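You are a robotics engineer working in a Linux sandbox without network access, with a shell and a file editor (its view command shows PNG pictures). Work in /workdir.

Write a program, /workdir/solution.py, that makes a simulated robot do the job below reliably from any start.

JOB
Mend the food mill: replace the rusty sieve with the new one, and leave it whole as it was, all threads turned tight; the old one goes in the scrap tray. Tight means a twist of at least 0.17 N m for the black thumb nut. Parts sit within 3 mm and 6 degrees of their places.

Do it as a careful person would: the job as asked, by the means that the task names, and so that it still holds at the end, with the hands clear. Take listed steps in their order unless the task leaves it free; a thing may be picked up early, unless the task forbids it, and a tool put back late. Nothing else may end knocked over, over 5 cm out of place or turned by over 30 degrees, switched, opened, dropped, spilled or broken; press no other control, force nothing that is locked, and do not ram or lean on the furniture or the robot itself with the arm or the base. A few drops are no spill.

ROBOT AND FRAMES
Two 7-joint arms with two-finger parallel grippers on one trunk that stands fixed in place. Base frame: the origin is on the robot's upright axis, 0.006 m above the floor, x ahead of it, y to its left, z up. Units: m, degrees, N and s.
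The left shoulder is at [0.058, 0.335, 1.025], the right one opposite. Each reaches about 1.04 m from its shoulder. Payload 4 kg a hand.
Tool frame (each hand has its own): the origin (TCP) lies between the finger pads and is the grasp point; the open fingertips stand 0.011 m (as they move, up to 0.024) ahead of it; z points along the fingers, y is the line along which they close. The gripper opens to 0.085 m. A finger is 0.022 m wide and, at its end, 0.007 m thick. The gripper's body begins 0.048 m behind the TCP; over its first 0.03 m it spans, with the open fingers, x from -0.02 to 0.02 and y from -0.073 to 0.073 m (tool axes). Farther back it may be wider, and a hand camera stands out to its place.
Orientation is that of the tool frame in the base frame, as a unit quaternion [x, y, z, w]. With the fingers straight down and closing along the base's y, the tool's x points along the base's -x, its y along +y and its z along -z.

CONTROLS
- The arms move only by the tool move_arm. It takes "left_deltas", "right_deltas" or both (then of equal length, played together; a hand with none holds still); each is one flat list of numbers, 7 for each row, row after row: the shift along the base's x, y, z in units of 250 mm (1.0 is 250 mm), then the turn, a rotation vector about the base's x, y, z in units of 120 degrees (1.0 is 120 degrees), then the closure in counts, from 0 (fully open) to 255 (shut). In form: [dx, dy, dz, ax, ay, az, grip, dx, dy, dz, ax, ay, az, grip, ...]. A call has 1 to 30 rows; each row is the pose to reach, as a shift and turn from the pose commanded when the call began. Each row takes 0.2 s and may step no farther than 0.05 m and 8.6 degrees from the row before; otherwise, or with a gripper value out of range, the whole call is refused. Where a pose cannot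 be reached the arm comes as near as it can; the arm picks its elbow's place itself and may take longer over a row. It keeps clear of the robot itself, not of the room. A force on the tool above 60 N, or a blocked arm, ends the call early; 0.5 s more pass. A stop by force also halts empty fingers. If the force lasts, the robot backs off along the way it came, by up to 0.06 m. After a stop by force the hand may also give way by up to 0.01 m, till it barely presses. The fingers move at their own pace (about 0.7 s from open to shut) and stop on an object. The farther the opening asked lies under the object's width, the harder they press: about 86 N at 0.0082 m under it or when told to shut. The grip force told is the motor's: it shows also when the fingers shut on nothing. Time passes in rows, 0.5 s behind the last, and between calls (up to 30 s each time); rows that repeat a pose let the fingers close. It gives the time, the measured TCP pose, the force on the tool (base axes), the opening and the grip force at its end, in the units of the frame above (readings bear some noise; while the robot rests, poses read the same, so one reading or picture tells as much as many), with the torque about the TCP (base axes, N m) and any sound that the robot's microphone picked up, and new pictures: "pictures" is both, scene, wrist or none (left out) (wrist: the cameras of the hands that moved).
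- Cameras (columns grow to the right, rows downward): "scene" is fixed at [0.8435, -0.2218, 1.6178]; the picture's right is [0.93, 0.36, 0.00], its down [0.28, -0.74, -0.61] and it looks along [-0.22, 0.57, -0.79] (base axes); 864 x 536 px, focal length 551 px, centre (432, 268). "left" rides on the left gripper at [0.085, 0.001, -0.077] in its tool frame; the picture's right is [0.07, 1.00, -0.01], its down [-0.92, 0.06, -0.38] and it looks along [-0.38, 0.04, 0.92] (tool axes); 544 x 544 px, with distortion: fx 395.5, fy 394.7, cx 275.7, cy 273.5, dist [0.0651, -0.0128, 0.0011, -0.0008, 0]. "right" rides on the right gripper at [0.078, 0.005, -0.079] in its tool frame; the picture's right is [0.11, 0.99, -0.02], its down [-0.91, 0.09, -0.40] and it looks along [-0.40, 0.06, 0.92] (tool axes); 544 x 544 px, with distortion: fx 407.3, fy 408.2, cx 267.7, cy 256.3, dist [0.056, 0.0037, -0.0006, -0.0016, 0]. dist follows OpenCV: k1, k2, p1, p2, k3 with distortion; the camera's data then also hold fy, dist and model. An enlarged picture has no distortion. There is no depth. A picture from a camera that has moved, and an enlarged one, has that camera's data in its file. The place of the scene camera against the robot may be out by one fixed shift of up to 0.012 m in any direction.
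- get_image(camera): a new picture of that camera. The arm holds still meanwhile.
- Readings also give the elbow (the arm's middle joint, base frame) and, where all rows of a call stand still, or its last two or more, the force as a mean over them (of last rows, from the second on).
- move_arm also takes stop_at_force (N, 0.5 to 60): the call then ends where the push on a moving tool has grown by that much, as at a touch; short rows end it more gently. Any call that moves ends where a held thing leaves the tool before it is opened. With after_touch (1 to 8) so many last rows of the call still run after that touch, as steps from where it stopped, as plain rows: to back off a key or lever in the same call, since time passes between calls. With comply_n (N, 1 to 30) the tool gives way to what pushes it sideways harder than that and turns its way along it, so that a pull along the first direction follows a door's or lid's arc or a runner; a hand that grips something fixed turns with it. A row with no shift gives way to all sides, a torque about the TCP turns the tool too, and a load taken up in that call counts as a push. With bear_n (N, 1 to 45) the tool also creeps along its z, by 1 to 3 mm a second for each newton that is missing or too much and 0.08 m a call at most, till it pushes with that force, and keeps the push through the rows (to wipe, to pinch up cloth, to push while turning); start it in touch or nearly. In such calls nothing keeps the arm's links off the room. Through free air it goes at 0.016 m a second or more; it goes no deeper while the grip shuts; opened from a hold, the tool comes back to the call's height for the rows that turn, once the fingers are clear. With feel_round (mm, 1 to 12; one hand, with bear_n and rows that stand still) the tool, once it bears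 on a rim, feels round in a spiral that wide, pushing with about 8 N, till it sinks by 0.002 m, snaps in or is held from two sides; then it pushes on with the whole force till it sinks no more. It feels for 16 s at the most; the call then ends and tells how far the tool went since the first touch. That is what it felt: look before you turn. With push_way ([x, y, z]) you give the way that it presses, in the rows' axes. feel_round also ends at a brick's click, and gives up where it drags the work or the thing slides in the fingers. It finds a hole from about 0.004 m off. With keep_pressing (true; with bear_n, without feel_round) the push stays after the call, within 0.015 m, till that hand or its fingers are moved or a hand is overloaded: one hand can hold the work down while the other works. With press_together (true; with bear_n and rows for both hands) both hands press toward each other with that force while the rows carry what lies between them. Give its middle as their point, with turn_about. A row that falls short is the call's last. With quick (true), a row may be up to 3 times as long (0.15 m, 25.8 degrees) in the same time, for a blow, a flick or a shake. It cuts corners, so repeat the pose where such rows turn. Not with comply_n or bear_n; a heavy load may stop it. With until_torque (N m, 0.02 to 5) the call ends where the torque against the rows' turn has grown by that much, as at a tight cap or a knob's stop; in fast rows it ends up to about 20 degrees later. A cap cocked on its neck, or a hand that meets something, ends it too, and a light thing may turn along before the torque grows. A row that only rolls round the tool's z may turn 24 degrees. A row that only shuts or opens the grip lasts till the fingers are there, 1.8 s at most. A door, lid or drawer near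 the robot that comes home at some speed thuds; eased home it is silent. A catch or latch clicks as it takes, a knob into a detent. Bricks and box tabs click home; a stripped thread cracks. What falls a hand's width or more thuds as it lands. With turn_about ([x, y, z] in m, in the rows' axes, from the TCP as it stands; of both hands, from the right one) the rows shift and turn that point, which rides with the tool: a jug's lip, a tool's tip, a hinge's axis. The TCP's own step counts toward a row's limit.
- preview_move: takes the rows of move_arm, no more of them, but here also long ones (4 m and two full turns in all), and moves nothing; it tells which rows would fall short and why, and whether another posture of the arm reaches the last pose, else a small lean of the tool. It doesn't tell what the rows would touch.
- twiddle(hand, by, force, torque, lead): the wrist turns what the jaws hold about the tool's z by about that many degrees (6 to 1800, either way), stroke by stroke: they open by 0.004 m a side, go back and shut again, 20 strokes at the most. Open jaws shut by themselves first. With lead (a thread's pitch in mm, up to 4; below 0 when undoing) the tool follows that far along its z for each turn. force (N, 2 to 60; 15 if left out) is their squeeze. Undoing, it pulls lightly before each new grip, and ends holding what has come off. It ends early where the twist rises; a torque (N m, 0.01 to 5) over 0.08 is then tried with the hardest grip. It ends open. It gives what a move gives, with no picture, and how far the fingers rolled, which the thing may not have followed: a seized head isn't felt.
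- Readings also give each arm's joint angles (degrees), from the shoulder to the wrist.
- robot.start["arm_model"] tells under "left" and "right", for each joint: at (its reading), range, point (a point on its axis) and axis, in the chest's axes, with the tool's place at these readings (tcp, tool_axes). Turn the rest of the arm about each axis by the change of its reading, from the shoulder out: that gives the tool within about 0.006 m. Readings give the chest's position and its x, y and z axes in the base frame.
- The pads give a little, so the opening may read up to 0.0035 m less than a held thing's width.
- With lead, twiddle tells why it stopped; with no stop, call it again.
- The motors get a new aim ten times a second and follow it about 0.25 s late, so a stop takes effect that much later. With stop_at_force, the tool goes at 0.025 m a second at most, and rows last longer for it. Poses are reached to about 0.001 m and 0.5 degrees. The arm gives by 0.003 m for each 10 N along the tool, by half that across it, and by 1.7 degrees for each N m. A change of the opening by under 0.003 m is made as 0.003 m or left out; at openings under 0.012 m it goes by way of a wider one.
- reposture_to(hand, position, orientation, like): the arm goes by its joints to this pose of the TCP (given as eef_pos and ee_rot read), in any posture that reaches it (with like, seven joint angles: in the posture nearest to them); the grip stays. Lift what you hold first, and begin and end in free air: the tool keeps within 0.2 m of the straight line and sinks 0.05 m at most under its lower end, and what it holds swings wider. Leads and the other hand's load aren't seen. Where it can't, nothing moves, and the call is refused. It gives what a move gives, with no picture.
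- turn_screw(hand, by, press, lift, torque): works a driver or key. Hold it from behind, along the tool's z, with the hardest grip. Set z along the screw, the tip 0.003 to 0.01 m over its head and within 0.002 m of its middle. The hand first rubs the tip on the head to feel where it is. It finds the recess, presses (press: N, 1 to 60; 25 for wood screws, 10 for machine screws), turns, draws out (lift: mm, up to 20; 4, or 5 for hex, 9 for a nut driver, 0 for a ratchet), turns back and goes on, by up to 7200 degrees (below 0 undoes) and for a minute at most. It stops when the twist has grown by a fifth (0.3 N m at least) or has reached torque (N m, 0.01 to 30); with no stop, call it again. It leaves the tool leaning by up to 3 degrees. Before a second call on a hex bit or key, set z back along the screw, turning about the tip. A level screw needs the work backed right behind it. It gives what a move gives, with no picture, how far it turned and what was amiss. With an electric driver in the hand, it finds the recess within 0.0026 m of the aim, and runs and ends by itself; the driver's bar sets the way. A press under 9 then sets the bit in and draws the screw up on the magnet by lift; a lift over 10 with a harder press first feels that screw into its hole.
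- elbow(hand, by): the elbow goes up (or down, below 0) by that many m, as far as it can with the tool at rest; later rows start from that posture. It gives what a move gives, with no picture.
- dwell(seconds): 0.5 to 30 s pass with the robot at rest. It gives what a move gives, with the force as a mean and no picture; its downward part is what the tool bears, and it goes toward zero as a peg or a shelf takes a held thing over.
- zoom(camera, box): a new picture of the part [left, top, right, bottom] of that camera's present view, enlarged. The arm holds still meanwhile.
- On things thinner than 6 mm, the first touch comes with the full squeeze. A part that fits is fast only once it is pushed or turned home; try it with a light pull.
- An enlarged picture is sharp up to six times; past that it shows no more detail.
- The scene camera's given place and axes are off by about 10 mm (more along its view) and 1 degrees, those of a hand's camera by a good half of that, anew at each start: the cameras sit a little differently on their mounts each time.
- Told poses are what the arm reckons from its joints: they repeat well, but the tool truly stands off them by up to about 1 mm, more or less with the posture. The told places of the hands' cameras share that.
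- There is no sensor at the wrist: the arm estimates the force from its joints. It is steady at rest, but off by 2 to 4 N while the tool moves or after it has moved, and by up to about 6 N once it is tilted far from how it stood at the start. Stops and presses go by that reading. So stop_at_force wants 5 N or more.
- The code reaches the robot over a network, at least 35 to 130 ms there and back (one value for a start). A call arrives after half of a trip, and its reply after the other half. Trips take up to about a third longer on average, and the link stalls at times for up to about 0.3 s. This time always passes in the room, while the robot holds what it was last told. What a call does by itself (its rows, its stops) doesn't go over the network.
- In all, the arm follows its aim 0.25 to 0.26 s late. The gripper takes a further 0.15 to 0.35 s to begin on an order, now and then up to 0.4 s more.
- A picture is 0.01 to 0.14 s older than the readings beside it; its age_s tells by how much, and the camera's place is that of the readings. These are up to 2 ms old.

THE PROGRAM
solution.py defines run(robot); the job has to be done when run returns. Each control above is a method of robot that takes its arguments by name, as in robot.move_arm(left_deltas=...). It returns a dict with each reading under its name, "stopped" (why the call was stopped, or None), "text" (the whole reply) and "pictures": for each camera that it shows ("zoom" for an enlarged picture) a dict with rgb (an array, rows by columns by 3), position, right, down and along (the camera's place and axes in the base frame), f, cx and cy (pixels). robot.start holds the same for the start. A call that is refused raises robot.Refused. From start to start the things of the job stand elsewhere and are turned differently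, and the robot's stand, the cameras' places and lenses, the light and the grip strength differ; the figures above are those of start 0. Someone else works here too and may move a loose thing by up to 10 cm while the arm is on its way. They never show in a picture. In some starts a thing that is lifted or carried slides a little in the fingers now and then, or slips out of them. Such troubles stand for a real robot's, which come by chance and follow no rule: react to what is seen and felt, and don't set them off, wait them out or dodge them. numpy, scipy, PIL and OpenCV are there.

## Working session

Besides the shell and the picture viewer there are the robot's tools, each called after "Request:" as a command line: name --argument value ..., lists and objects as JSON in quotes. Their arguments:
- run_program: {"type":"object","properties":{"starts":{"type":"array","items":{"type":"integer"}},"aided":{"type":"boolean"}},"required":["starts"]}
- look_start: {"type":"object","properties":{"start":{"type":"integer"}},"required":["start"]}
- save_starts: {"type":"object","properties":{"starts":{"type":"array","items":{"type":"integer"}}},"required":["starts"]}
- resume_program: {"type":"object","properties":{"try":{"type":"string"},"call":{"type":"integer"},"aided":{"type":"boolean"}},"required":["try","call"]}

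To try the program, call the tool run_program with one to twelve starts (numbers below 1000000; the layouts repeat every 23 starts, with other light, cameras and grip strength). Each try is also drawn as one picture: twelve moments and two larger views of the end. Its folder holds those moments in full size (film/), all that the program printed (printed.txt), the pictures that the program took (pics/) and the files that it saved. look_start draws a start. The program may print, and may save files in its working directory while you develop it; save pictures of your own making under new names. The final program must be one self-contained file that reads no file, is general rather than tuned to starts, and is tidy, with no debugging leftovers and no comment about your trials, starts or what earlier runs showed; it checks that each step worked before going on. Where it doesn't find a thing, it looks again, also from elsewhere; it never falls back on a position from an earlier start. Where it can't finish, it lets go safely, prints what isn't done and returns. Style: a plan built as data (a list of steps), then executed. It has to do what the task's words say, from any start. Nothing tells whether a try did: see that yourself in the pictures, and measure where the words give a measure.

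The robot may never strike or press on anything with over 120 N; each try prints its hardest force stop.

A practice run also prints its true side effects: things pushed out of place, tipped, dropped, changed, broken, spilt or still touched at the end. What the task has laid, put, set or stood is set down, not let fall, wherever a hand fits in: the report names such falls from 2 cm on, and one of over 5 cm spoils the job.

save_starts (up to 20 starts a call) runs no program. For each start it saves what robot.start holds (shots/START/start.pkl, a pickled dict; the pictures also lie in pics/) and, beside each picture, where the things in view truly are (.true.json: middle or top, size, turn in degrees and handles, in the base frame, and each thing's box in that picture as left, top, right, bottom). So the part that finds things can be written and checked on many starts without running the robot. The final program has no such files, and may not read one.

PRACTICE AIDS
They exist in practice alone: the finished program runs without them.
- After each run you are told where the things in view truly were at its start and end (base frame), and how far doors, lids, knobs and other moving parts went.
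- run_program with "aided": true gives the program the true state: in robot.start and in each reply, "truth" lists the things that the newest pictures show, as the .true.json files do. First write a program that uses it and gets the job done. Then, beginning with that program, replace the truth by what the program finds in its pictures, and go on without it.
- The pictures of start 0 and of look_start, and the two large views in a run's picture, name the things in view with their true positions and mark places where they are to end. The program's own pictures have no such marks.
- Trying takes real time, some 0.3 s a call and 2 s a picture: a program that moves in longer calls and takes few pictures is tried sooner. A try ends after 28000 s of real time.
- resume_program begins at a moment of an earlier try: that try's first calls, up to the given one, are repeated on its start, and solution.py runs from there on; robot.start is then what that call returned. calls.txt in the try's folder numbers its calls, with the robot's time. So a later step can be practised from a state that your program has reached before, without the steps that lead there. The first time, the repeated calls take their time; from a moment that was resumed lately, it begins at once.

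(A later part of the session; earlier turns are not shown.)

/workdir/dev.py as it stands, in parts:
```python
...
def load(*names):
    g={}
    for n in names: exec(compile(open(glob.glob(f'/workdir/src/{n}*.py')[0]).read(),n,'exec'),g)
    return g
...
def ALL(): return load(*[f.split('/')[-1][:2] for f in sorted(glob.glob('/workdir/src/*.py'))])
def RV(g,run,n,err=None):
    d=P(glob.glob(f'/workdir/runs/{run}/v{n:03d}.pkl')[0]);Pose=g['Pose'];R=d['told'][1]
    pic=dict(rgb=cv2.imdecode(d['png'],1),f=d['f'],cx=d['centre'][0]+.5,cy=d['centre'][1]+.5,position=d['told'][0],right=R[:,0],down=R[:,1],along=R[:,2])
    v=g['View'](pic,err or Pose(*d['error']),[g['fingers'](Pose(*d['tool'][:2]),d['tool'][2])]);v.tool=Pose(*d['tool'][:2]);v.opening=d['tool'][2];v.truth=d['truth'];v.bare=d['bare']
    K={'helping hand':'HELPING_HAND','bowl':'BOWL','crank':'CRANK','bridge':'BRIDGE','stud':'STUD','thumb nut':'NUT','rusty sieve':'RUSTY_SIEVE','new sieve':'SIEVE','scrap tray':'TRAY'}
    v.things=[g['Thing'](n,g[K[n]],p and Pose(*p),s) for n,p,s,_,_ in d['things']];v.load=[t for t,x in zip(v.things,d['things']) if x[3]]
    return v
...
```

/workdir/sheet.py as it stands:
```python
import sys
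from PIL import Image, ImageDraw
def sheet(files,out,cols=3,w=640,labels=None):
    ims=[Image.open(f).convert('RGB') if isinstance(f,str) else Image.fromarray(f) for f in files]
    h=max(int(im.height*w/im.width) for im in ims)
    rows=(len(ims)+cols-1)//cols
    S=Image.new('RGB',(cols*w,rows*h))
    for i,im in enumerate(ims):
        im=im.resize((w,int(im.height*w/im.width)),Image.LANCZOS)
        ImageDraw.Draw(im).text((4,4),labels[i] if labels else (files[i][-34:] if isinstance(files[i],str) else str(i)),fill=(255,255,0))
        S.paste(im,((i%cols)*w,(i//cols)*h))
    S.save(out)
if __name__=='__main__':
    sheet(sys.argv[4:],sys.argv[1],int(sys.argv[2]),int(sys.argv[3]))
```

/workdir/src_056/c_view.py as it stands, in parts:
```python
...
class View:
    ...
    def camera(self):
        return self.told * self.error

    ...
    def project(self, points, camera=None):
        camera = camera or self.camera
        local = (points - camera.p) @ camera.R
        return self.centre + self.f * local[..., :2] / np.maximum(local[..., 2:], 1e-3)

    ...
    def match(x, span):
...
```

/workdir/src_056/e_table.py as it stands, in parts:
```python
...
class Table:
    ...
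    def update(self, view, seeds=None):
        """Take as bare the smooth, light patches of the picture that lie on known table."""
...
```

Request:
run_program --starts '[191,192,193,195,196,197,198,199,200,201,202]'

```text
start 191: the program ran to its end; ended at 796 s after 343 calls; force stops 0; side effects: none; picture: runs/059_start191/film.png
truly, at the start (base frame, m): food mill bowl middle [0.522, 0.619, 0.764], turned 8.0 degrees; new sieve middle [0.76, 0.403, 0.728], turned 60.0 degrees; mill paddle middle [0.576, 0.626, 0.778], turned 8.0 degrees; blue mill bridge middle [0.576, 0.626, 0.797], turned 8.0 degrees; black thumb nut middle [0.589, 0.528, 0.811], turned 111.0 degrees; black thumb nut middle [0.563, 0.725, 0.811], turned 8.0 degrees; mill crank middle [0.604, 0.63, 0.823], turned 8.0 degrees; rusty sieve middle [0.576, 0.626, 0.747], turned 8.0 degrees; scrap top [0.821, 0.219, 0.72], turned -44.0 degrees; tablecloth clip middle [0.633, -0.122, 0.739], turned 42.0 degrees
truly, at the end (base frame, m): food mill bowl middle [0.521, 0.618, 0.764], turned 9.0 degrees; new sieve middle [0.574, 0.626, 0.747], turned 45.0 degrees; mill paddle middle [0.574, 0.626, 0.778], turned 7.0 degrees; blue mill bridge middle [0.574, 0.626, 0.797], turned 9.0 degrees; black thumb nut middle [0.591, 0.528, 0.811], turned 99.0 degrees; black thumb nut middle [0.559, 0.724, 0.811], turned 0.0 degrees; mill crank middle [0.602, 0.629, 0.823], turned 7.0 degrees; rusty sieve middle [0.821, 0.219, 0.732], turned 10.0 degrees; scrap top [0.821, 0.219, 0.72], turned -44.0 degrees
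The mill is mended.

start 192: the program ran to its end; ended at 876 s after 364 calls; force stops 0; side effects: none; picture: runs/059_start192/film.png
truly, at the start (base frame, m): food mill bowl middle [0.602, 0.541, 0.77], turned -37.0 degrees; new sieve middle [0.793, 0.368, 0.732], turned 150.0 degrees; mill paddle middle [0.648, 0.507, 0.784], turned -37.0 degrees; blue mill bridge middle [0.648, 0.507, 0.805], turned -37.0 degrees; black thumb nut middle [0.584, 0.424, 0.821], turned -86.0 degrees; black thumb nut middle [0.711, 0.59, 0.82], turned 61.0 degrees; mill crank middle [0.672, 0.488, 0.832], turned -37.0 degrees; rusty sieve middle [0.648, 0.507, 0.752], turned -37.0 degrees; scrap top [0.952, 0.095, 0.724], turned -56.0 degrees; tablecloth clip middle [0.695, -0.182, 0.742], turned 35.0 degrees; magazine middle [0.845, -0.461, 0.795], turned 29.0 degrees; magazine middle [0.849, -0.469, 0.805], turned 32.0 degrees; magazine middle [0.845, -0.448, 0.785], turned 48.0 degrees
truly, at the end (base frame, m): food mill bowl middle [0.602, 0.541, 0.77], turned -37.0 degrees; new sieve middle [0.646, 0.507, 0.752], turned 89.0 degrees; mill paddle middle [0.647, 0.506, 0.784], turned -36.0 degrees; blue mill bridge middle [0.647, 0.507, 0.804], turned -37.0 degrees; black thumb nut middle [0.585, 0.423, 0.819], turned 153.0 degrees; black thumb nut middle [0.71, 0.591, 0.819], turned 87.0 degrees; mill crank middle [0.671, 0.489, 0.832], turned -36.0 degrees; rusty sieve middle [0.951, 0.095, 0.736], turned 6.0 degrees; scrap top [0.952, 0.095, 0.724], turned -56.0 degrees
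The mill is mended.

start 193: the program ran to its end; ended at 929 s after 388 calls; force stops 0; side effects: none; picture: runs/059_start193/film.png
truly, at the start (base frame, m): food mill bowl middle [0.617, 0.602, 0.777], turned -33.0 degrees; new sieve middle [0.719, 0.34, 0.741], turned -36.0 degrees; mill paddle middle [0.662, 0.572, 0.79], turned -33.0 degrees; blue mill bridge middle [0.662, 0.572, 0.809], turned -33.0 degrees; black thumb nut middle [0.608, 0.49, 0.824], turned 127.0 degrees; black thumb nut middle [0.717, 0.654, 0.825], turned 54.0 degrees; mill crank middle [0.686, 0.557, 0.835], turned -33.0 degrees; rusty sieve middle [0.662, 0.572, 0.76], turned -33.0 degrees; scrap top [0.897, 0.104, 0.734], turned -57.0 degrees
truly, at the end (base frame, m): food mill bowl middle [0.616, 0.601, 0.777], turned -32.0 degrees; new sieve middle [0.66, 0.573, 0.76], turned -87.0 degrees; mill paddle middle [0.66, 0.573, 0.79], turned -34.0 degrees; blue mill bridge middle [0.66, 0.573, 0.809], turned -32.0 degrees; black thumb nut middle [0.609, 0.489, 0.824], turned 123.0 degrees; black thumb nut middle [0.714, 0.656, 0.824], turned 137.0 degrees; mill crank middle [0.683, 0.557, 0.835], turned -34.0 degrees; rusty sieve middle [0.897, 0.105, 0.745], turned 3.0 degrees; scrap top [0.897, 0.104, 0.734], turned -57.0 degrees
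The mill is mended.

start 195: the program ran to its end; ended at 815 s after 333 calls; force stops 0; side effects: none; picture: runs/059_start195/film.png
truly, at the start (base frame, m): food mill bowl middle [0.597, 0.624, 0.763], turned -28.0 degrees; new sieve middle [0.698, 0.347, 0.726], turned 14.0 degrees; mill paddle middle [0.647, 0.598, 0.777], turned -28.0 degrees; blue mill bridge middle [0.646, 0.598, 0.797], turned -28.0 degrees; black thumb nut middle [0.598, 0.508, 0.813], turned -45.0 degrees; black thumb nut middle [0.695, 0.688, 0.812], turned -28.0 degrees; mill crank middle [0.672, 0.584, 0.824], turned -28.0 degrees; rusty sieve middle [0.646, 0.598, 0.746], turned -28.0 degrees; scrap top [0.845, 0.232, 0.719], turned -48.0 degrees; tablecloth clip middle [0.645, -0.08, 0.737], turned 43.0 degrees
truly, at the end (base frame, m): food mill bowl middle [0.597, 0.624, 0.763], turned -28.0 degrees; new sieve middle [0.645, 0.598, 0.746], turned -33.0 degrees; mill paddle middle [0.645, 0.598, 0.777], turned -29.0 degrees; blue mill bridge middle [0.645, 0.598, 0.797], turned -28.0 degrees; black thumb nut middle [0.598, 0.508, 0.812], turned -168.0 degrees; black thumb nut middle [0.694, 0.688, 0.812], turned -17.0 degrees; mill crank middle [0.67, 0.584, 0.824], turned -29.0 degrees; rusty sieve middle [0.845, 0.232, 0.73], turned 11.0 degrees; scrap top [0.845, 0.232, 0.719], turned -48.0 degrees; leaflet middle [0.987, 0.51, 0.84], turned -50.0 degrees
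The mill is mended.

start 196: the program ran to its end; ended at 891 s after 373 calls; force stops 0; side effects: none; picture: runs/059_start196/film.png
truly, at the start (base frame, m): food mill bowl middle [0.476, 0.602, 0.768], turned -19.0 degrees; new sieve middle [0.699, 0.405, 0.732], turned 124.0 degrees; mill paddle middle [0.528, 0.584, 0.782], turned -19.0 degrees; blue mill bridge middle [0.528, 0.584, 0.802], turned -19.0 degrees; black thumb nut middle [0.495, 0.489, 0.817], turned -176.0 degrees; black thumb nut middle [0.56, 0.679, 0.816], turned -19.0 degrees; mill crank middle [0.555, 0.575, 0.828], turned -19.0 degrees; rusty sieve middle [0.528, 0.584, 0.751], turned -19.0 degrees; scrap top [0.817, 0.327, 0.725], turned -25.0 degrees; tablecloth clip middle [0.664, -0.019, 0.742], turned 49.0 degrees
truly, at the end (base frame, m): food mill bowl middle [0.475, 0.6, 0.768], turned -18.0 degrees; new sieve middle [0.527, 0.583, 0.751], turned 79.0 degrees; mill paddle middle [0.527, 0.582, 0.782], turned -19.0 degrees; blue mill bridge middle [0.527, 0.583, 0.802], turned -18.0 degrees; black thumb nut middle [0.496, 0.488, 0.816], turned -14.0 degrees; black thumb nut middle [0.558, 0.679, 0.816], turned -173.0 degrees; mill crank middle [0.554, 0.573, 0.828], turned -19.0 degrees; rusty sieve middle [0.819, 0.328, 0.736], turned 19.0 degrees; scrap top [0.817, 0.327, 0.725], turned -25.0 degrees
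The mill is mended.

start 197: the program ran to its end; ended at 981 s after 400 calls; force stops 0; side effects: none; picture: runs/059_start197/film.png
truly, at the start (base frame, m): food mill bowl middle [0.494, 0.579, 0.772], turned -29.0 degrees; new sieve middle [0.822, 0.449, 0.736], turned 137.0 degrees; mill paddle middle [0.542, 0.553, 0.786], turned -29.0 degrees; blue mill bridge middle [0.542, 0.553, 0.805], turned -29.0 degrees; black thumb nut middle [0.494, 0.465, 0.821], turned -132.0 degrees; black thumb nut middle [0.589, 0.64, 0.821], turned 148.0 degrees; mill crank middle [0.567, 0.539, 0.832], turned -29.0 degrees; rusty sieve middle [0.542, 0.553, 0.755], turned -29.0 degrees; scrap top [0.746, 0.274, 0.729], turned -126.0 degrees; tablecloth clip middle [0.666, -0.098, 0.747], turned 43.0 degrees
truly, at the end (base frame, m): food mill bowl middle [0.492, 0.576, 0.772], turned -28.0 degrees; new sieve middle [0.54, 0.551, 0.755], turned 82.0 degrees; mill paddle middle [0.541, 0.551, 0.786], turned -27.0 degrees; blue mill bridge middle [0.54, 0.551, 0.805], turned -28.0 degrees; black thumb nut middle [0.494, 0.463, 0.82], turned 21.0 degrees; black thumb nut middle [0.587, 0.639, 0.82], turned -28.0 degrees; mill crank middle [0.566, 0.538, 0.832], turned -27.0 degrees; rusty sieve middle [0.744, 0.272, 0.74], turned 15.0 degrees; scrap top [0.746, 0.274, 0.729], turned -126.0 degrees
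The mill is mended.

start 198: the program ran to its end; ended at 931 s after 385 calls; force stops 0; side effects: none; picture: runs/059_start198/film.png
truly, at the start (base frame, m): food mill bowl middle [0.506, 0.605, 0.759], turned -22.0 degrees; new sieve middle [0.66, 0.405, 0.722], turned -39.0 degrees; mill paddle middle [0.558, 0.583, 0.773], turned -22.0 degrees; blue mill bridge middle [0.557, 0.584, 0.793], turned -22.0 degrees; black thumb nut middle [0.519, 0.49, 0.807], turned -22.0 degrees; black thumb nut middle [0.596, 0.678, 0.809], turned -88.0 degrees; mill crank middle [0.585, 0.573, 0.82], turned -22.0 degrees; rusty sieve middle [0.557, 0.584, 0.742], turned -22.0 degrees; scrap top [0.816, 0.359, 0.714], turned -29.0 degrees; tablecloth clip middle [0.675, -0.015, 0.733], turned 51.0 degrees
truly, at the end (base frame, m): food mill bowl middle [0.505, 0.604, 0.759], turned -21.0 degrees; new sieve middle [0.557, 0.584, 0.742], turned -87.0 degrees; mill paddle middle [0.557, 0.583, 0.773], turned -22.0 degrees; blue mill bridge middle [0.557, 0.584, 0.793], turned -21.0 degrees; black thumb nut middle [0.52, 0.49, 0.807], turned 165.0 degrees; black thumb nut middle [0.594, 0.679, 0.807], turned 77.0 degrees; mill crank middle [0.584, 0.572, 0.82], turned -22.0 degrees; rusty sieve middle [0.816, 0.36, 0.726], turned 21.0 degrees; scrap top [0.816, 0.359, 0.714], turned -29.0 degrees
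The mill is mended.

start 199: the program ran to its end; ended at 819 s after 344 calls; force stops 0; side effects: none; picture: runs/059_start199/film.png
truly, at the start (base frame, m): food mill bowl middle [0.553, 0.522, 0.764], turned -69.0 degrees; new sieve middle [0.728, 0.333, 0.728], turned -150.0 degrees; mill paddle middle [0.572, 0.471, 0.778], turned -69.0 degrees; blue mill bridge middle [0.572, 0.471, 0.797], turned -69.0 degrees; black thumb nut middle [0.479, 0.436, 0.811], turned -69.0 degrees; black thumb nut middle [0.665, 0.507, 0.812], turned -129.0 degrees; mill crank middle [0.582, 0.445, 0.823], turned -69.0 degrees; rusty sieve middle [0.572, 0.471, 0.747], turned -69.0 degrees; scrap top [0.818, 0.204, 0.721], turned -48.0 degrees; tablecloth clip middle [0.62, -0.126, 0.739], turned 41.0 degrees
truly, at the end (base frame, m): food mill bowl middle [0.552, 0.523, 0.764], turned -69.0 degrees; new sieve middle [0.571, 0.473, 0.747], turned 118.0 degrees; mill paddle middle [0.571, 0.472, 0.778], turned -72.0 degrees; blue mill bridge middle [0.572, 0.472, 0.797], turned -69.0 degrees; black thumb nut middle [0.479, 0.436, 0.811], turned -64.0 degrees; black thumb nut middle [0.665, 0.508, 0.811], turned -106.0 degrees; mill crank middle [0.58, 0.445, 0.823], turned -72.0 degrees; rusty sieve middle [0.819, 0.204, 0.732], turned 14.0 degrees; scrap top [0.818, 0.204, 0.721], turned -48.0 degrees
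The mill is mended.

start 200: the program ran to its end; ended at 898 s after 362 calls; force stops 0; side effects: none; picture: runs/059_start200/film.png
truly, at the start (base frame, m): food mill bowl middle [0.636, 0.603, 0.778], turned -67.0 degrees; new sieve middle [0.764, 0.371, 0.741], turned 19.0 degrees; mill paddle middle [0.658, 0.552, 0.792], turned -67.0 degrees; blue mill bridge middle [0.658, 0.552, 0.812], turned -67.0 degrees; black thumb nut middle [0.564, 0.511, 0.827], turned -67.0 degrees; black thumb nut middle [0.752, 0.592, 0.829], turned -74.0 degrees; mill crank middle [0.67, 0.525, 0.839], turned -67.0 degrees; rusty sieve middle [0.658, 0.552, 0.76], turned -67.0 degrees; scrap top [0.948, 0.149, 0.733], turned -41.0 degrees; tablecloth clip middle [0.71, -0.142, 0.751], turned 38.0 degrees; magazine middle [0.875, -0.413, 0.804], turned 32.0 degrees; magazine middle [0.88, -0.42, 0.814], turned 35.0 degrees; magazine middle [0.875, -0.399, 0.794], turned 51.0 degrees; magazine middle [0.876, -0.4, 0.784], turned 25.0 degrees; magazine middle [0.888, -0.412, 0.774], turned 30.0 degrees
truly, at the end (base frame, m): food mill bowl middle [0.637, 0.604, 0.778], turned -66.0 degrees; new sieve middle [0.659, 0.554, 0.76], turned -70.0 degrees; mill paddle middle [0.659, 0.553, 0.792], turned -66.0 degrees; blue mill bridge middle [0.66, 0.553, 0.812], turned -66.0 degrees; black thumb nut middle [0.566, 0.512, 0.827], turned 103.0 degrees; black thumb nut middle [0.754, 0.594, 0.827], turned 81.0 degrees; mill crank middle [0.671, 0.526, 0.839], turned -66.0 degrees; rusty sieve middle [0.946, 0.15, 0.744], turned 7.0 degrees; scrap top [0.948, 0.149, 0.733], turned -41.0 degrees
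The mill is mended.

start 201: the program ran to its end; ended at 367 s after 145 calls; force stops 0; side effects: none; picture: runs/059_start201/film.png
truly, at the start (base frame, m): food mill bowl middle [0.702, -0.395, 0.766], turned -126.0 degrees; new sieve middle [0.359, -0.778, 0.729], turned -70.0 degrees; mill paddle middle [0.669, -0.442, 0.781], turned -126.0 degrees; blue mill bridge middle [0.669, -0.442, 0.801], turned -126.0 degrees; black thumb nut middle [0.584, -0.38, 0.817], turned -126.0 degrees; black thumb nut middle [0.753, -0.503, 0.817], turned -31.0 degrees; mill crank middle [0.651, -0.466, 0.829], turned -126.0 degrees; rusty sieve middle [0.669, -0.442, 0.749], turned -126.0 degrees; scrap top [0.459, -0.569, 0.721], turned -125.0 degrees; scrap tray middle [0.459, -0.569, 0.728], turned -125.0 degrees
truly, at the end (base frame, m): food mill bowl middle [0.703, -0.394, 0.766], turned -124.0 degrees; new sieve middle [0.359, -0.778, 0.729], turned -70.0 degrees; mill paddle middle [0.671, -0.442, 0.781], turned -127.0 degrees; blue mill bridge middle [0.671, -0.442, 0.801], turned -125.0 degrees; black thumb nut middle [0.585, -0.383, 0.817], turned -124.0 degrees; black thumb nut middle [0.598, -0.268, 0.727], turned 106.0 degrees; mill crank middle [0.653, -0.466, 0.829], turned -127.0 degrees; rusty sieve middle [0.67, -0.442, 0.749], turned -126.0 degrees; scrap top [0.459, -0.569, 0.721], turned -125.0 degrees; scrap tray middle [0.459, -0.569, 0.728], turned -125.0 degrees
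Trouble: stopped in row 12 (right hand): the held thing left the tool; the commanded pose is now the measured one
Trouble: the thumb nut does not come down to the table
Trouble: a place is out of reach
Trouble: a place is out of reach
Trouble: a place is out of reach
Trouble: a place is out of reach
Not done: take off the first thumb nut; take off the second thumb nut; let go of the handle; lift out the crank, bridge and paddle; put the rusty sieve in the scrap tray; lay the new sieve in the bowl; put back the crank, bridge and paddle; turn the crank clear of the studs; hold the mill by its handle again; screw the second thumb nut tight; screw the first thumb nut tight; let go of the handle again; turn the mill back as it stood; turn the crank back as it stood; stand clear

start 202: the program ran to its end; ended at 898 s after 379 calls; force stops 0; side effects: none; picture: runs/059_start202/film.png
truly, at the start (base frame, m): food mill bowl middle [0.651, -0.322, 0.763], turned -93.0 degrees; new sieve middle [0.516, -0.602, 0.728], turned -98.0 degrees; mill paddle middle [0.648, -0.375, 0.777], turned -93.0 degrees; blue mill bridge middle [0.648, -0.375, 0.796], turned -93.0 degrees; black thumb nut middle [0.551, -0.37, 0.811], turned 139.0 degrees; black thumb nut middle [0.745, -0.38, 0.81], turned -93.0 degrees; mill crank middle [0.646, -0.403, 0.821], turned -93.0 degrees; rusty sieve middle [0.648, -0.375, 0.747], turned -93.0 degrees; scrap top [0.432, -0.761, 0.721], turned -139.0 degrees; scrap tray middle [0.432, -0.761, 0.728], turned -139.0 degrees
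truly, at the end (base frame, m): food mill bowl middle [0.65, -0.32, 0.763], turned -92.0 degrees; new sieve middle [0.648, -0.372, 0.747], turned -138.0 degrees; mill paddle middle [0.647, -0.373, 0.777], turned -93.0 degrees; blue mill bridge middle [0.647, -0.374, 0.796], turned -92.0 degrees; black thumb nut middle [0.55, -0.369, 0.81], turned 90.0 degrees; black thumb nut middle [0.745, -0.377, 0.81], turned -108.0 degrees; mill crank middle [0.646, -0.401, 0.821], turned -93.0 degrees; rusty sieve middle [0.435, -0.761, 0.732], turned -76.0 degrees; scrap top [0.432, -0.761, 0.721], turned -139.0 degrees
Trouble: the fingers have missed the new sieve
Trouble: the new sieve does not go down to its seat
The mill is mended.
```

```bash
cd /workdir && python3 sm.py 059 | sed 's/ tw .* h / h /' | cut -c1-200; awk '$1>=100 && $1<=132' runs/059_start201/log.txt | grep -v "seen stud\|seen bridge" | sed 's/ Tz[-0-9.]*//; s/ r[0-9.]* F/ F/; s/  */ /g' | cut -c1-170
```

```text
059_start191 h -0.3---+ 0.2---+ -0.1 -1.8 F6@71l/s4 ev  low 
059_start192 h -0.1----+ 1.7----+ -1.5 -1.4 F8@134l/s5 ev  low 
059_start193 h 0.8-----+ 0.2-----+ -0.0 0.1 F6@81l/s4 ev  low 106t.49 258t.54
059_start195 h -0.2---+ -1.0--+ -0.1 0.1 F6@78l/s4 ev  low 
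059_start196 h 0.2-----+ 0.7---+ -0.1 0.0 F6@80l/s4 ev  low 
059_start197 h 1.0----+ 1.6-----+ -1.2 -0.1 F6@80l/s4 ev  low 98t.54 190r.56 242t.54
059_start198 h 1.4-----+ -0.5------+ 0.1 0.1 F7@78l/s4 ev  low 
059_start199 h 0.4---+ -0.1---+ -1.5 0.0 F8@283l/s14 ev  low 
059_start200 h 1.5----+ -2.0-----+ -0.2 -1.6 F6@72l/s4 ev  low 
059_start201 h 0.8-----+ F6@81r/s4 ev 104/s4:thud 104/s4! 120/s4! 122/s4! 123/s4! 124/s4! 125/s4! low 110t.50 113t.51 118t.54
059_start202 h -0.2-----+ 1.1---+ 0.5 -1.4 F6@75r/s4 ev 203/s9! 208/s9?new 221/s9! low 185r.56
100 260 view
101 262 move 3 r p(748.1 -372.1 849.3) e(-0.0 0.1 -0.5) F[1, 0, -1] w25.7 g46 j[-13, 69, -42, 34, 39, 85, 113]
102 262 view
102 262 held thumb nut (0.5 0.0 24.1) [ 0.002 0.005 -1. ]
102 262 off True
103 263 move 2 r p(747.8 -372.5 855.5) e(-0.3 -0.3 0.7) F[1, 0, -1] w25.7 g46 j[-13, 68, -42, 34, 39, 86, 114]
104 267 !! move_arm heard: thud | stopped in row 12 (right hand): the held thing left the tool; the commanded pose is now the measured one
104 267 move 20 r p(740.2 -260.2 854.4) e(0.0 0.0 0.0) F[1, 0, 0] w18.7 g0 j[-2, 65, -30, 37, 27, 82, 16]
104 267 TROUBLE stopped in row 12 (right hand): the held thing left the tool; the commanded pose is now the measured one
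105 268 grip 1 r p(740.2 -260.4 854.3) e(0.0 -0.2 -0.1) F[1, 0, 1] w29.6 g0 j[-2, 65, -30, 37, 27, 82, 16]
106 270 move 4 r p(740.4 -260.0 884.8) e(0.2 0.2 0.4) F[1, 0, 0] w29.6 g0 j[-1, 64, -30, 33, 27, 86, 17]
106 270 STEP 4 take off the first thumb nut real 619 mem 297
107 271 grip 1 r p(740.4 -260.1 884.5) e(0.2 0.1 0.1) F[1, 0, 0] w36.7 g0 j[-1, 64, -30, 33, 27, 86, 17]
108 272 grip 1 r p(740.4 -260.1 884.5) e(0.2 0.1 0.1) F[1, 0, 0] w85.0 g0 j[-1, 64, -30, 33, 27, 86, 17]
109 275 move 6 r p(743.9 -243.7 1054.7) e(-0.2 0.9 0.9) F[2, 1, 0] w85.0 g0 j[-5, 41, -29, 54, 23, 67, -14]
110 275 view
110 275 seen thumb nut (699.6 -333.6 716.0) yaw -0.4 tilt 0.0 size 0.991 share 0.50
111 284 grip 1 r p(744.0 -244.7 1053.4) e(-0.1 -0.1 -0.4) F[2, 0, 0] w36.3 g0 j[-5, 41, -29, 54, 23, 67, -13]
112 289 move 14 r p(697.8 -328.9 774.4) e(-0.1 -0.4 -1.0) F[2, 0, 1] w36.3 g0 j[11, 58, 3, 67, 22, 54, -95]
113 289 view
113 289 seen thumb nut (699.6 -333.7 735.8) yaw 0.6 tilt 180.0 size 0.991 share 0.51
114 296 move 2 r p(697.7 -327.8 769.4) e(0.2 -0.4 -0.1) F[2, 0, 1] w36.3 g0 j[15, 59, 6, 68, 25, 52, -98]
115 298 feel 9 r p(697.9 -328.0 744.8) e(0.4 -0.6 -0.7) F[2, 0, 2] w36.3 g0 j[15, 61, 7, 69, 25, 50, -99]
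116 300 grip 1 r p(697.7 -328.0 745.1) e(0.2 -0.6 -0.4) F[2, 0, 1] w25.7 g46 j[15, 61, 7, 69, 25, 49, -100]
116 300 held thumb nut (0.1 0.1 14.1) [-0.421 0.005 0.907]
117 305 move 22 r p(634.7 -271.9 763.0) e(0.1 -0.4 -0.5) F[0, -2, 0] w25.4 g46 j[0, 77, -23, 31, 18, 99, -11]
118 305 view
118 305 seen thumb nut (627.9 -271.5 751.8) yaw 78.3 tilt 127.3 size 0.991 share 0.54
118 305 held thumb nut (-3.0 -0.3 16.1) [-0.463 0.006 0.886]
119 308 move 2 r p(633.9 -271.4 753.0) e(-0.7 0.1 -0.5) F[1, -2, -1] w25.4 g46 j[0, 77, -22, 31, 18, 98, -11]
120 309 feel 3 r p(634.6 -271.7 749.0) e(-0.0 -0.2 3.5) F[0, -2, 5] w25.4 g46 j[-1, 78, -24, 30, 20, 99, -12]
120 309 TROUBLE the thumb nut does not come down to the table
121 310 move 4 r p(634.9 -271.8 775.4) e(0.3 -0.3 -0.1) F[1, -2, -2] w25.4 g46 j[-1, 76, -24, 31, 19, 100, -12]
121 310 STEP 4 take off the first thumb nut real 754 mem 297
122 314 TROUBLE a place is out of reach
122 314 STEP 4 take off the first thumb nut real 765 mem 297
123 315 TROUBLE a place is out of reach
123 315 STEP 4 take off the first thumb nut real 771 mem 297
124 317 TROUBLE a place is out of reach
124 317 STEP 4 take off the first thumb nut real 777 mem 297
125 318 TROUBLE a place is out of reach
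128 334 !! move_arm stopped in row 8 (right hand): the force on the tool changed by as much as was asked; the commanded pose now lies on the row's line, as far along as t
128 334 feel 75 r p(628.8 -271.7 749.2) e(0.0 0.0 0.0) F[-1, -2, -1] w25.4 g46 j[4, 73, -2, 38, 0, 93, -5]
129 335 grip 1 r p(628.8 -271.7 749.1) e(0.0 0.0 -0.1) F[0, -2, -1] w36.3 g0 j[4, 73, -2, 38, 0, 93, -5]
130 337 move 4 r p(629.3 -271.6 779.8) e(0.5 0.1 0.6) F[0, -1, -1] w36.3 g0 j[4, 71, -3, 37, 0, 95, -5]
131 338 grip 1 l p(544.0 -355.6 800.6) e(0.4 0.1 -0.6) F[3, -1, 0] w49.1 g0 j[93, 85, 61, 77, -11, -15, -60]
132 342 move 16 l p(263.4 70.2 1024.2) e(0.9 0.7 -0.8) F[2, -1, 0] w49.1 g0 j[48, 5, -4, 106, 0, 69, 0]
```

```bash
cd /workdir && cat rv.py | head -40; python3 - <<'E'
import pickle,cv2,numpy as np
ims=[]
for r,n in (('059_start201',110),('059_start201',113),('059_start201',118),('056_start178',110),('056_start178',113)):
    d=pickle.load(open(f'runs/{r}/v{n:03d}.pkl','rb'));im=cv2.imdecode(d['png'],1)[...,::-1];print(im.shape);ims.append(cv2.resize(im,(500,500),interpolation=cv2.INTER_AREA))
ims.append(np.zeros_like(ims[0]))
cv2.imwrite('v/a.jpg',np.vstack([np.hstack(ims[:3]),np.hstack(ims[3:])]))
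E
```

```text
from dev import *
G=ALL();ims=[];lab=[]
cols,w=int(sys.argv[1]),int(sys.argv[2]);raw=False
for a in sys.argv[3:]:
    if a=='raw': raw=True;continue
    if 'start' in a: run=a;continue
    for n in (views_of(run) if a=='all' else [int(a)]):
        v=RV(G,run,n);ims.append(draw(v,[] if raw else [t for t in v.things if t.pose]));lab.append(f'{run} {n}')
sheet(ims,'v/a.jpg',cols,w,lab)
(544, 544, 3)
(544, 544, 3)
(544, 544, 3)
(544, 544, 3)
(544, 544, 3)
```

View /workdir/v/a.jpg

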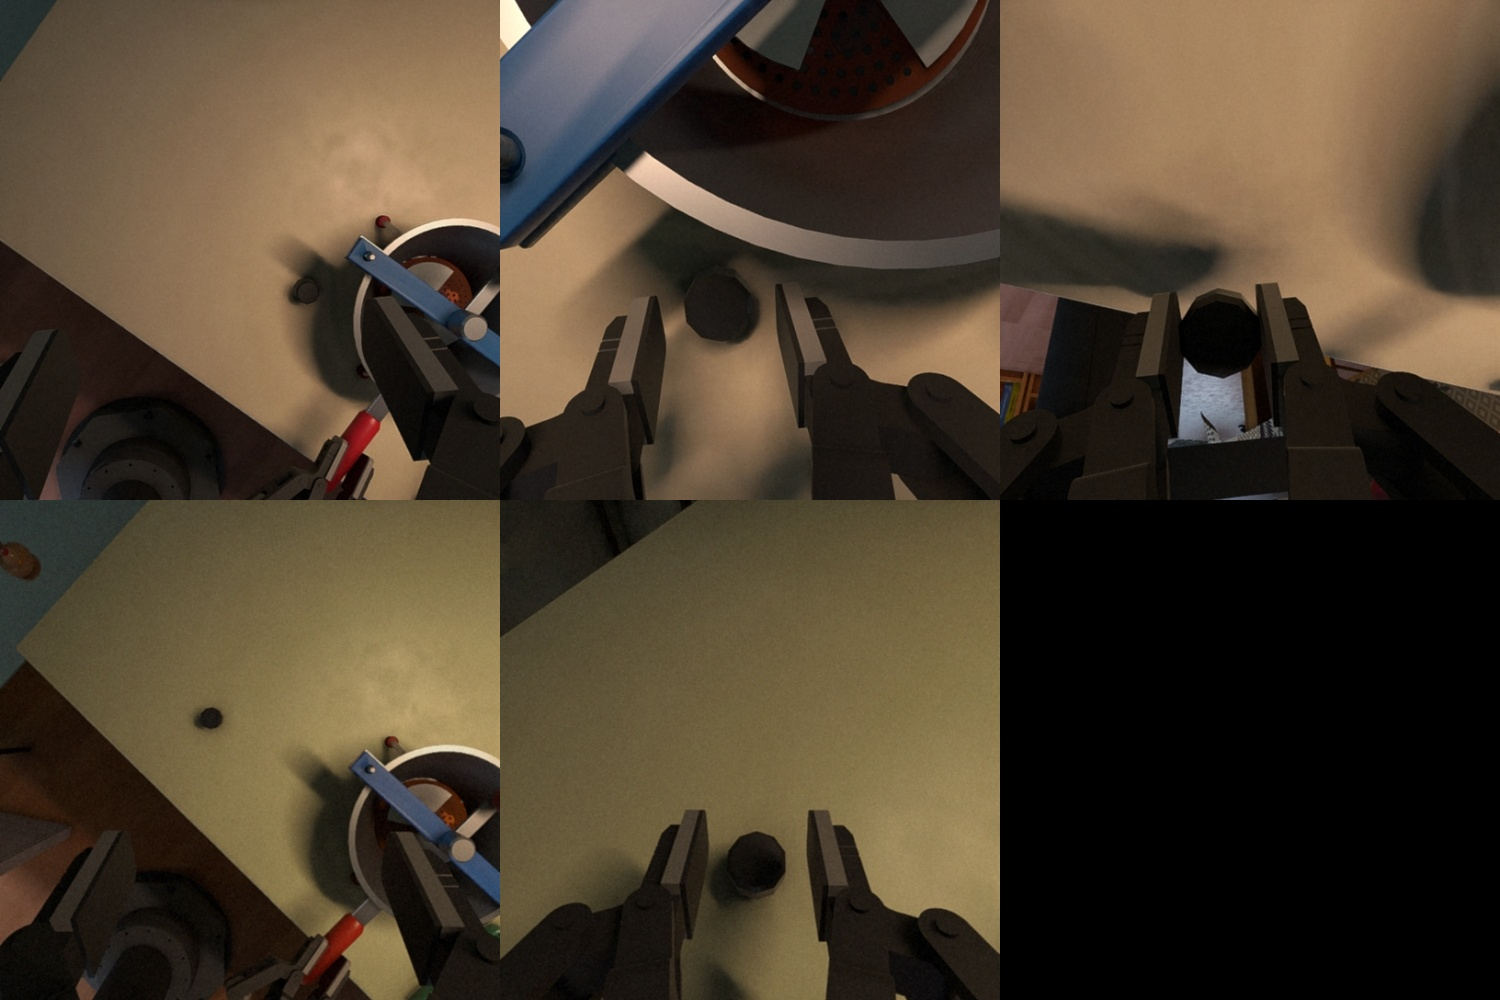

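```bash
cd /workdir && grep -E "seen thumb nut .* tilt (180|90)\.0" runs/*/log.txt | sed 's/runs.//; s/.log.txt//; s/  */ /g; s/seen thumb nut//' | cut -c1-140; cat dev.py; cat t36.py | head -30
```

```text
029_start22:180 433  (520.5 848.3 732.2) yaw 22.5 tilt 180.0 size 1.002 share 0.67
029_start22:183 440  (521.4 847.7 732.2) yaw 20.5 tilt 180.0 size 1.002 share 0.61
031_start22:152 383  (410.4 769.5 732.2) yaw 9.3 tilt 180.0 size 1.002 share 0.67
031_start22:155 394  (412.0 769.1 732.2) yaw 10.4 tilt 180.0 size 1.002 share 0.71
031_start22:167 414  (307.7 672.2 725.2) yaw -51.9 tilt 90.0 size 1.002 share 0.55 err(-5.1 1.3 -0.8) true yaw -54.0 tilt 90
031_start22:170 424  (327.2 669.3 725.2) yaw -144.0 tilt 90.0 size 1.002 share 0.55 err(0.1 0.4 -0.8) true yaw -54.0 tilt 90
031_start22:214 512  (518.2 850.5 732.2) yaw -0.5 tilt 180.0 size 1.002 share 0.75
031_start22:217 522  (519.2 849.5 732.2) yaw -0.7 tilt 180.0 size 1.002 share 0.72
031_start22:230 544  (410.6 773.7 725.2) yaw 35.4 tilt 90.0 size 1.002 share 0.58 err(-1.2 -0.5 -0.8) true yaw -54.0 tilt 90
031_start22:234 554  (426.4 785.0 725.2) yaw -143.9 tilt 90.0 size 1.002 share 0.62 err(-1.7 -0.9 -0.8) true yaw -54.0 tilt 90
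034_start104:107 252  (289.8 676.7 733.3) yaw 145.2 tilt 90.0 size 0.953 share 0.68 err(-0.7 -0.5 0.3) true yaw 144.0 tilt 90
034_start104:110 261  (290.2 676.3 733.3) yaw 144.2 tilt 90.0 size 0.953 share 0.68 err(-0.2 -1.0 0.3) true yaw 144.0 tilt 90
034_start104:296 669  (290.1 676.4 733.3) yaw 144.0 tilt 90.0 size 0.953 share 0.69 err(-0.3 -0.9 0.3) true yaw 144.0 tilt 90
047_start128:254 532  (571.1 725.1 744.1) yaw -4.5 tilt 180.0 size 0.948 share 0.69
047_start128:257 543  (570.6 725.1 744.1) yaw -3.7 tilt 180.0 size 0.948 share 0.80
047_start128:271 572  (359.6 691.8 737.4) yaw -55.4 tilt 90.0 size 0.948 share 0.63 err(0.8 0.4 0.4) true yaw 126.0 tilt 90
047_start128:274 583  (359.1 692.0 737.4) yaw -53.8 tilt 90.0 size 0.948 share 0.75 err(0.4 0.4 0.4) true yaw 126.0 tilt 90
047_start128:305 663  (875.4 671.3 737.4) yaw 140.2 tilt 90.0 size 0.948 share 0.56 err(376.1 -94.6 3.4) true yaw -44.0 tilt 0
047_start128:311 687  (927.5 691.8 737.4) yaw -55.7 tilt 90.0 size 0.948 share 0.51 err(440.9 -88.1 3.4) true yaw -44.0 tilt 0
047_start128:317 700  (910.1 685.9 737.4) yaw 37.8 tilt 90.0 size 0.948 share 0.53 err(423.9 -93.6 3.4) true yaw -44.0 tilt 0
047_start128:323 713  (914.5 685.1 737.4) yaw -56.6 tilt 90.0 size 0.948 share 0.51 err(427.7 -94.8 3.4) true yaw -44.0 tilt 0
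049_start146:155 390  (462.5 701.6 732.3) yaw -59.5 tilt 90.0 size 0.995 share 0.62
049_start146:158 400  (447.4 692.2 732.3) yaw 122.4 tilt 90.0 size 0.995 share 0.68
053_start162:321 807  (763.4 465.5 726.2) yaw -36.5 tilt 90.0 size 0.957 share 0.54 err(53.7 138.8 -106.8) true yaw -75.0 tilt 8
053_start162:339 936  (296.0 1175.9 726.2) yaw -55.3 tilt 90.0 size 0.957 share 0.46 err(-194.9 406.4 3.2) true yaw -153.0 tilt 0
053_start162:361 1097  (605.2 405.0 726.2) yaw 7.2 tilt 90.0 size 0.957 share 0.56 err(-97.6 76.5 -106.8) true yaw -75.0 tilt 8
053_start162:371 1166  (739.2 573.6 726.2) yaw -87.2 tilt 90.0 size 0.957 share 0.51 err(13.7 204.1 -87.8) true yaw -80.0 tilt 0
053_start162:377 1187  (704.9 574.6 726.2) yaw -88.3 tilt 90.0 size 0.957 share 0.50 err(-20.9 205.0 -87.8) true yaw -80.0 tilt 0
056_start177:346 783  (542.4 664.6 747.8) yaw 0.1 tilt 180.0 size 0.977 share 0.69
056_start177:349 794  (542.7 664.3 747.8) yaw 0.3 tilt 180.0 size 0.977 share 0.75
056_start177:363 824  (483.5 607.3 741.0) yaw -146.9 tilt 90.0 size 0.977 share 0.66
056_start177:367 839  (482.6 606.6 741.0) yaw -143.2 tilt 90.0 size 0.977 share 0.72
056_start178:110 250  (755.4 -187.2 737.3) yaw -0.0 tilt 180.0 size 0.991 share 0.56
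057_start187:322 728  (410.7 778.6 740.3) yaw 128.7 tilt 90.0 size 0.934 share 0.59
057_start187:325 741  (400.5 779.2 740.3) yaw 36.0 tilt 90.0 size 0.934 share 0.77
059_start201:113 289  (699.6 -333.7 735.8) yaw 0.6 tilt 180.0 size 0.991 share 0.51
import glob,pickle,sys,json
import numpy as np,cv2
from sheet import sheet
def load(*names):
    g={}
    for n in names: exec(compile(open(glob.glob(f'/workdir/src/{n}*.py')[0]).read(),n,'exec'),g)
    return g
def P(f): return pickle.load(open(f,'rb'))
def draw(view,bodies,behind=(),k=2,col=(0,255,0),crop=None):
    im=cv2.resize(view.rgb,None,fx=k,fy=k,interpolation=cv2.INTER_CUBIC)
    im=(255*(im/255.)**0.7).astype(np.uint8);allp=[]
    for b in bodies:
        pts,_=b.edges(view.camera.p,[*bodies,*behind,*view.hand])
        for u in view.project(b.outward(pts)):
            u=np.clip((u+0.5)*k-0.5,-5000,5000);allp.append(u)
            cv2.circle(im,(int(round(u[0])),int(round(u[1]))),1,col,-1)
    if crop is not None and allp:
        a=np.array(allp);c=(a.min(0)+a.max(0))/2;h=int((a.max(0)-a.min(0)).max()/2+crop);h=min(h,min(im.shape[:2])//2)
        c=np.clip(c,h,np.array(im.shape[1::-1])-h).astype(int);im=im[c[1]-h:c[1]+h,c[0]-h:c[0]+h]
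    return np.ascontiguousarray(im)
def T(tr,name): return [t for t in tr if t['name']==name]
def HV(g,f,err=None):
    pic=P(f);return g['View'](pic,err or g['Pose'](),[g['fingers'](g['Pose'](*pic['tool'][:2]),pic['tool'][2])])
def mm(v): return (np.array(v)*1000).round(1).tolist()
def ALL(): return load(*[f.split('/')[-1][:2] for f in sorted(glob.glob('/workdir/src/*.py'))])
def RV(g,run,n,err=None):
    d=P(glob.glob(f'/workdir/runs/{run}/v{n:03d}.pkl')[0]);Pose=g['Pose'];R=d['told'][1]
    pic=dict(rgb=cv2.imdecode(d['png'],1),f=d['f'],cx=d['centre'][0]+.5,cy=d['centre'][1]+.5,position=d['told'][0],right=R[:,0],down=R[:,1],along=R[:,2])
    v=g['View'](pic,err or Pose(*d['error']),[g['fingers'](Pose(*d['tool'][:2]),d['tool'][2])]);v.tool=Pose(*d['tool'][:2]);v.opening=d['tool'][2];v.truth=d['truth'];v.bare=d['bare']
    K={'helping hand':'HELPING_HAND','bowl':'BOWL','crank':'CRANK','bridge':'BRIDGE','stud':'STUD','thumb nut':'NUT','rusty sieve':'RUSTY_SIEVE','new sieve':'SIEVE','scrap tray':'TRAY'}
    v.things=[g['Thing'](n,g[K[n]],p and Pose(*p),s) for n,p,s,_,_ in d['things']];v.load=[t for t,x in zip(v.things,d['things']) if x[3]]
    return v
def views_of(run): return [int(f[-7:-4]) for f in sorted(glob.glob(f'/workdir/runs/{run}/v???.pkl'))]
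from dev import *
import time
G=ALL();globals().update(G)
def JOB(run,n,state):
    d=P(f'runs/{run}/state{state}.pkl')
    class R: start=d['start']
    j=Job(R);j.arm=[a for a in j.arms if a.side==d['side']][0];v=RV(G,run,n);raw=P(f'runs/{run}/v{n:03d}.pkl')['things']
    for t,x in zip(j.things,raw): t.pose=x[1] and Pose(*x[1]);t.size=x[2]
    j.mill=[t for t,x in zip(j.things,raw) if x[4]];j.load={t:v.tool.inverse()*t.pose for t,x in zip(j.things,raw) if x[3]}
    j.table=Table(np.zeros(3));j.table.cells,j.table.bare,j.table.height=d['table'];v.cover(j.load)
    return j,v
if __name__=='__main__':
  for n in (212,214,216,218,220,222,224,227,230,232):
    j,v=JOB('052_start171',n,10);t=time.time()
    if n==212: r=j.sight(v,j.bowl,0.16)
    else: r=j.sight_anew(v,j.bowl,v.on_level(v.centre-(0,v.f*np.tan(np.radians(20))),j.table.height))
    print(n,r,mm(j.bowl.pose.p),round(j.bowl.pose.yaw,1),round(j.bowl.share,2),mm(j.studs[0].pose.p),round(time.time()-t,1))
```

```bash
cd /workdir && cat > t41.py <<'E'
from dev import *
import re
G=ALL();globals().update(G)
CASES=[('029_start22',180),('029_start22',183),('031_start22',152),('031_start22',155),('031_start22',214),('031_start22',217),('047_start128',254),('047_start128',257),('056_start177',346),('056_start177',349),('056_start178',110),('056_start178',113),('059_start201',110),('059_start201',113),('057_start186',263),('057_start186',266),('057_start187',322),('057_start187',325),('056_start177',363),('056_start177',367),('049_start146',155),('049_start146',158),('034_start104',107),('034_start104',110)]
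def logged(run,n):
    for l in open(f'runs/{run}/log.txt'):
        m=re.match(rf'{n} \d+ +seen thumb nut \((.*)\) yaw (\S+) tilt (\S+) size (\S+)',l)
        if m: return np.array(m[1].split(),float)/1000,float(m[2]),float(m[3]),float(m[4])
if __name__=='__main__':
  ims=[];lab=[]
  for run,n in CASES:
    v=RV(G,run,n);p,yaw,tilt,size=logged(run,n);p[2]-=0.01*(tilt==180)-0.01*(tilt==0)
    u=v.project(p);h=0.028*v.f/np.linalg.norm(p-v.camera.p)
    im=cv2.getRectSubPix(v.rgb,(int(2*h),)*2,tuple(map(float,u)));im=cv2.resize(im,(180,180),interpolation=cv2.INTER_CUBIC)
    ims.append((255*np.clip(im/140.,0,1)**0.7).astype(np.uint8));lab.append(f'{run[9:]} {n} {tilt:.0f}')
  sheet(ims,'v/a.jpg',8,180,lab)
E
python3 t41.py
```

```text
(no output)
```

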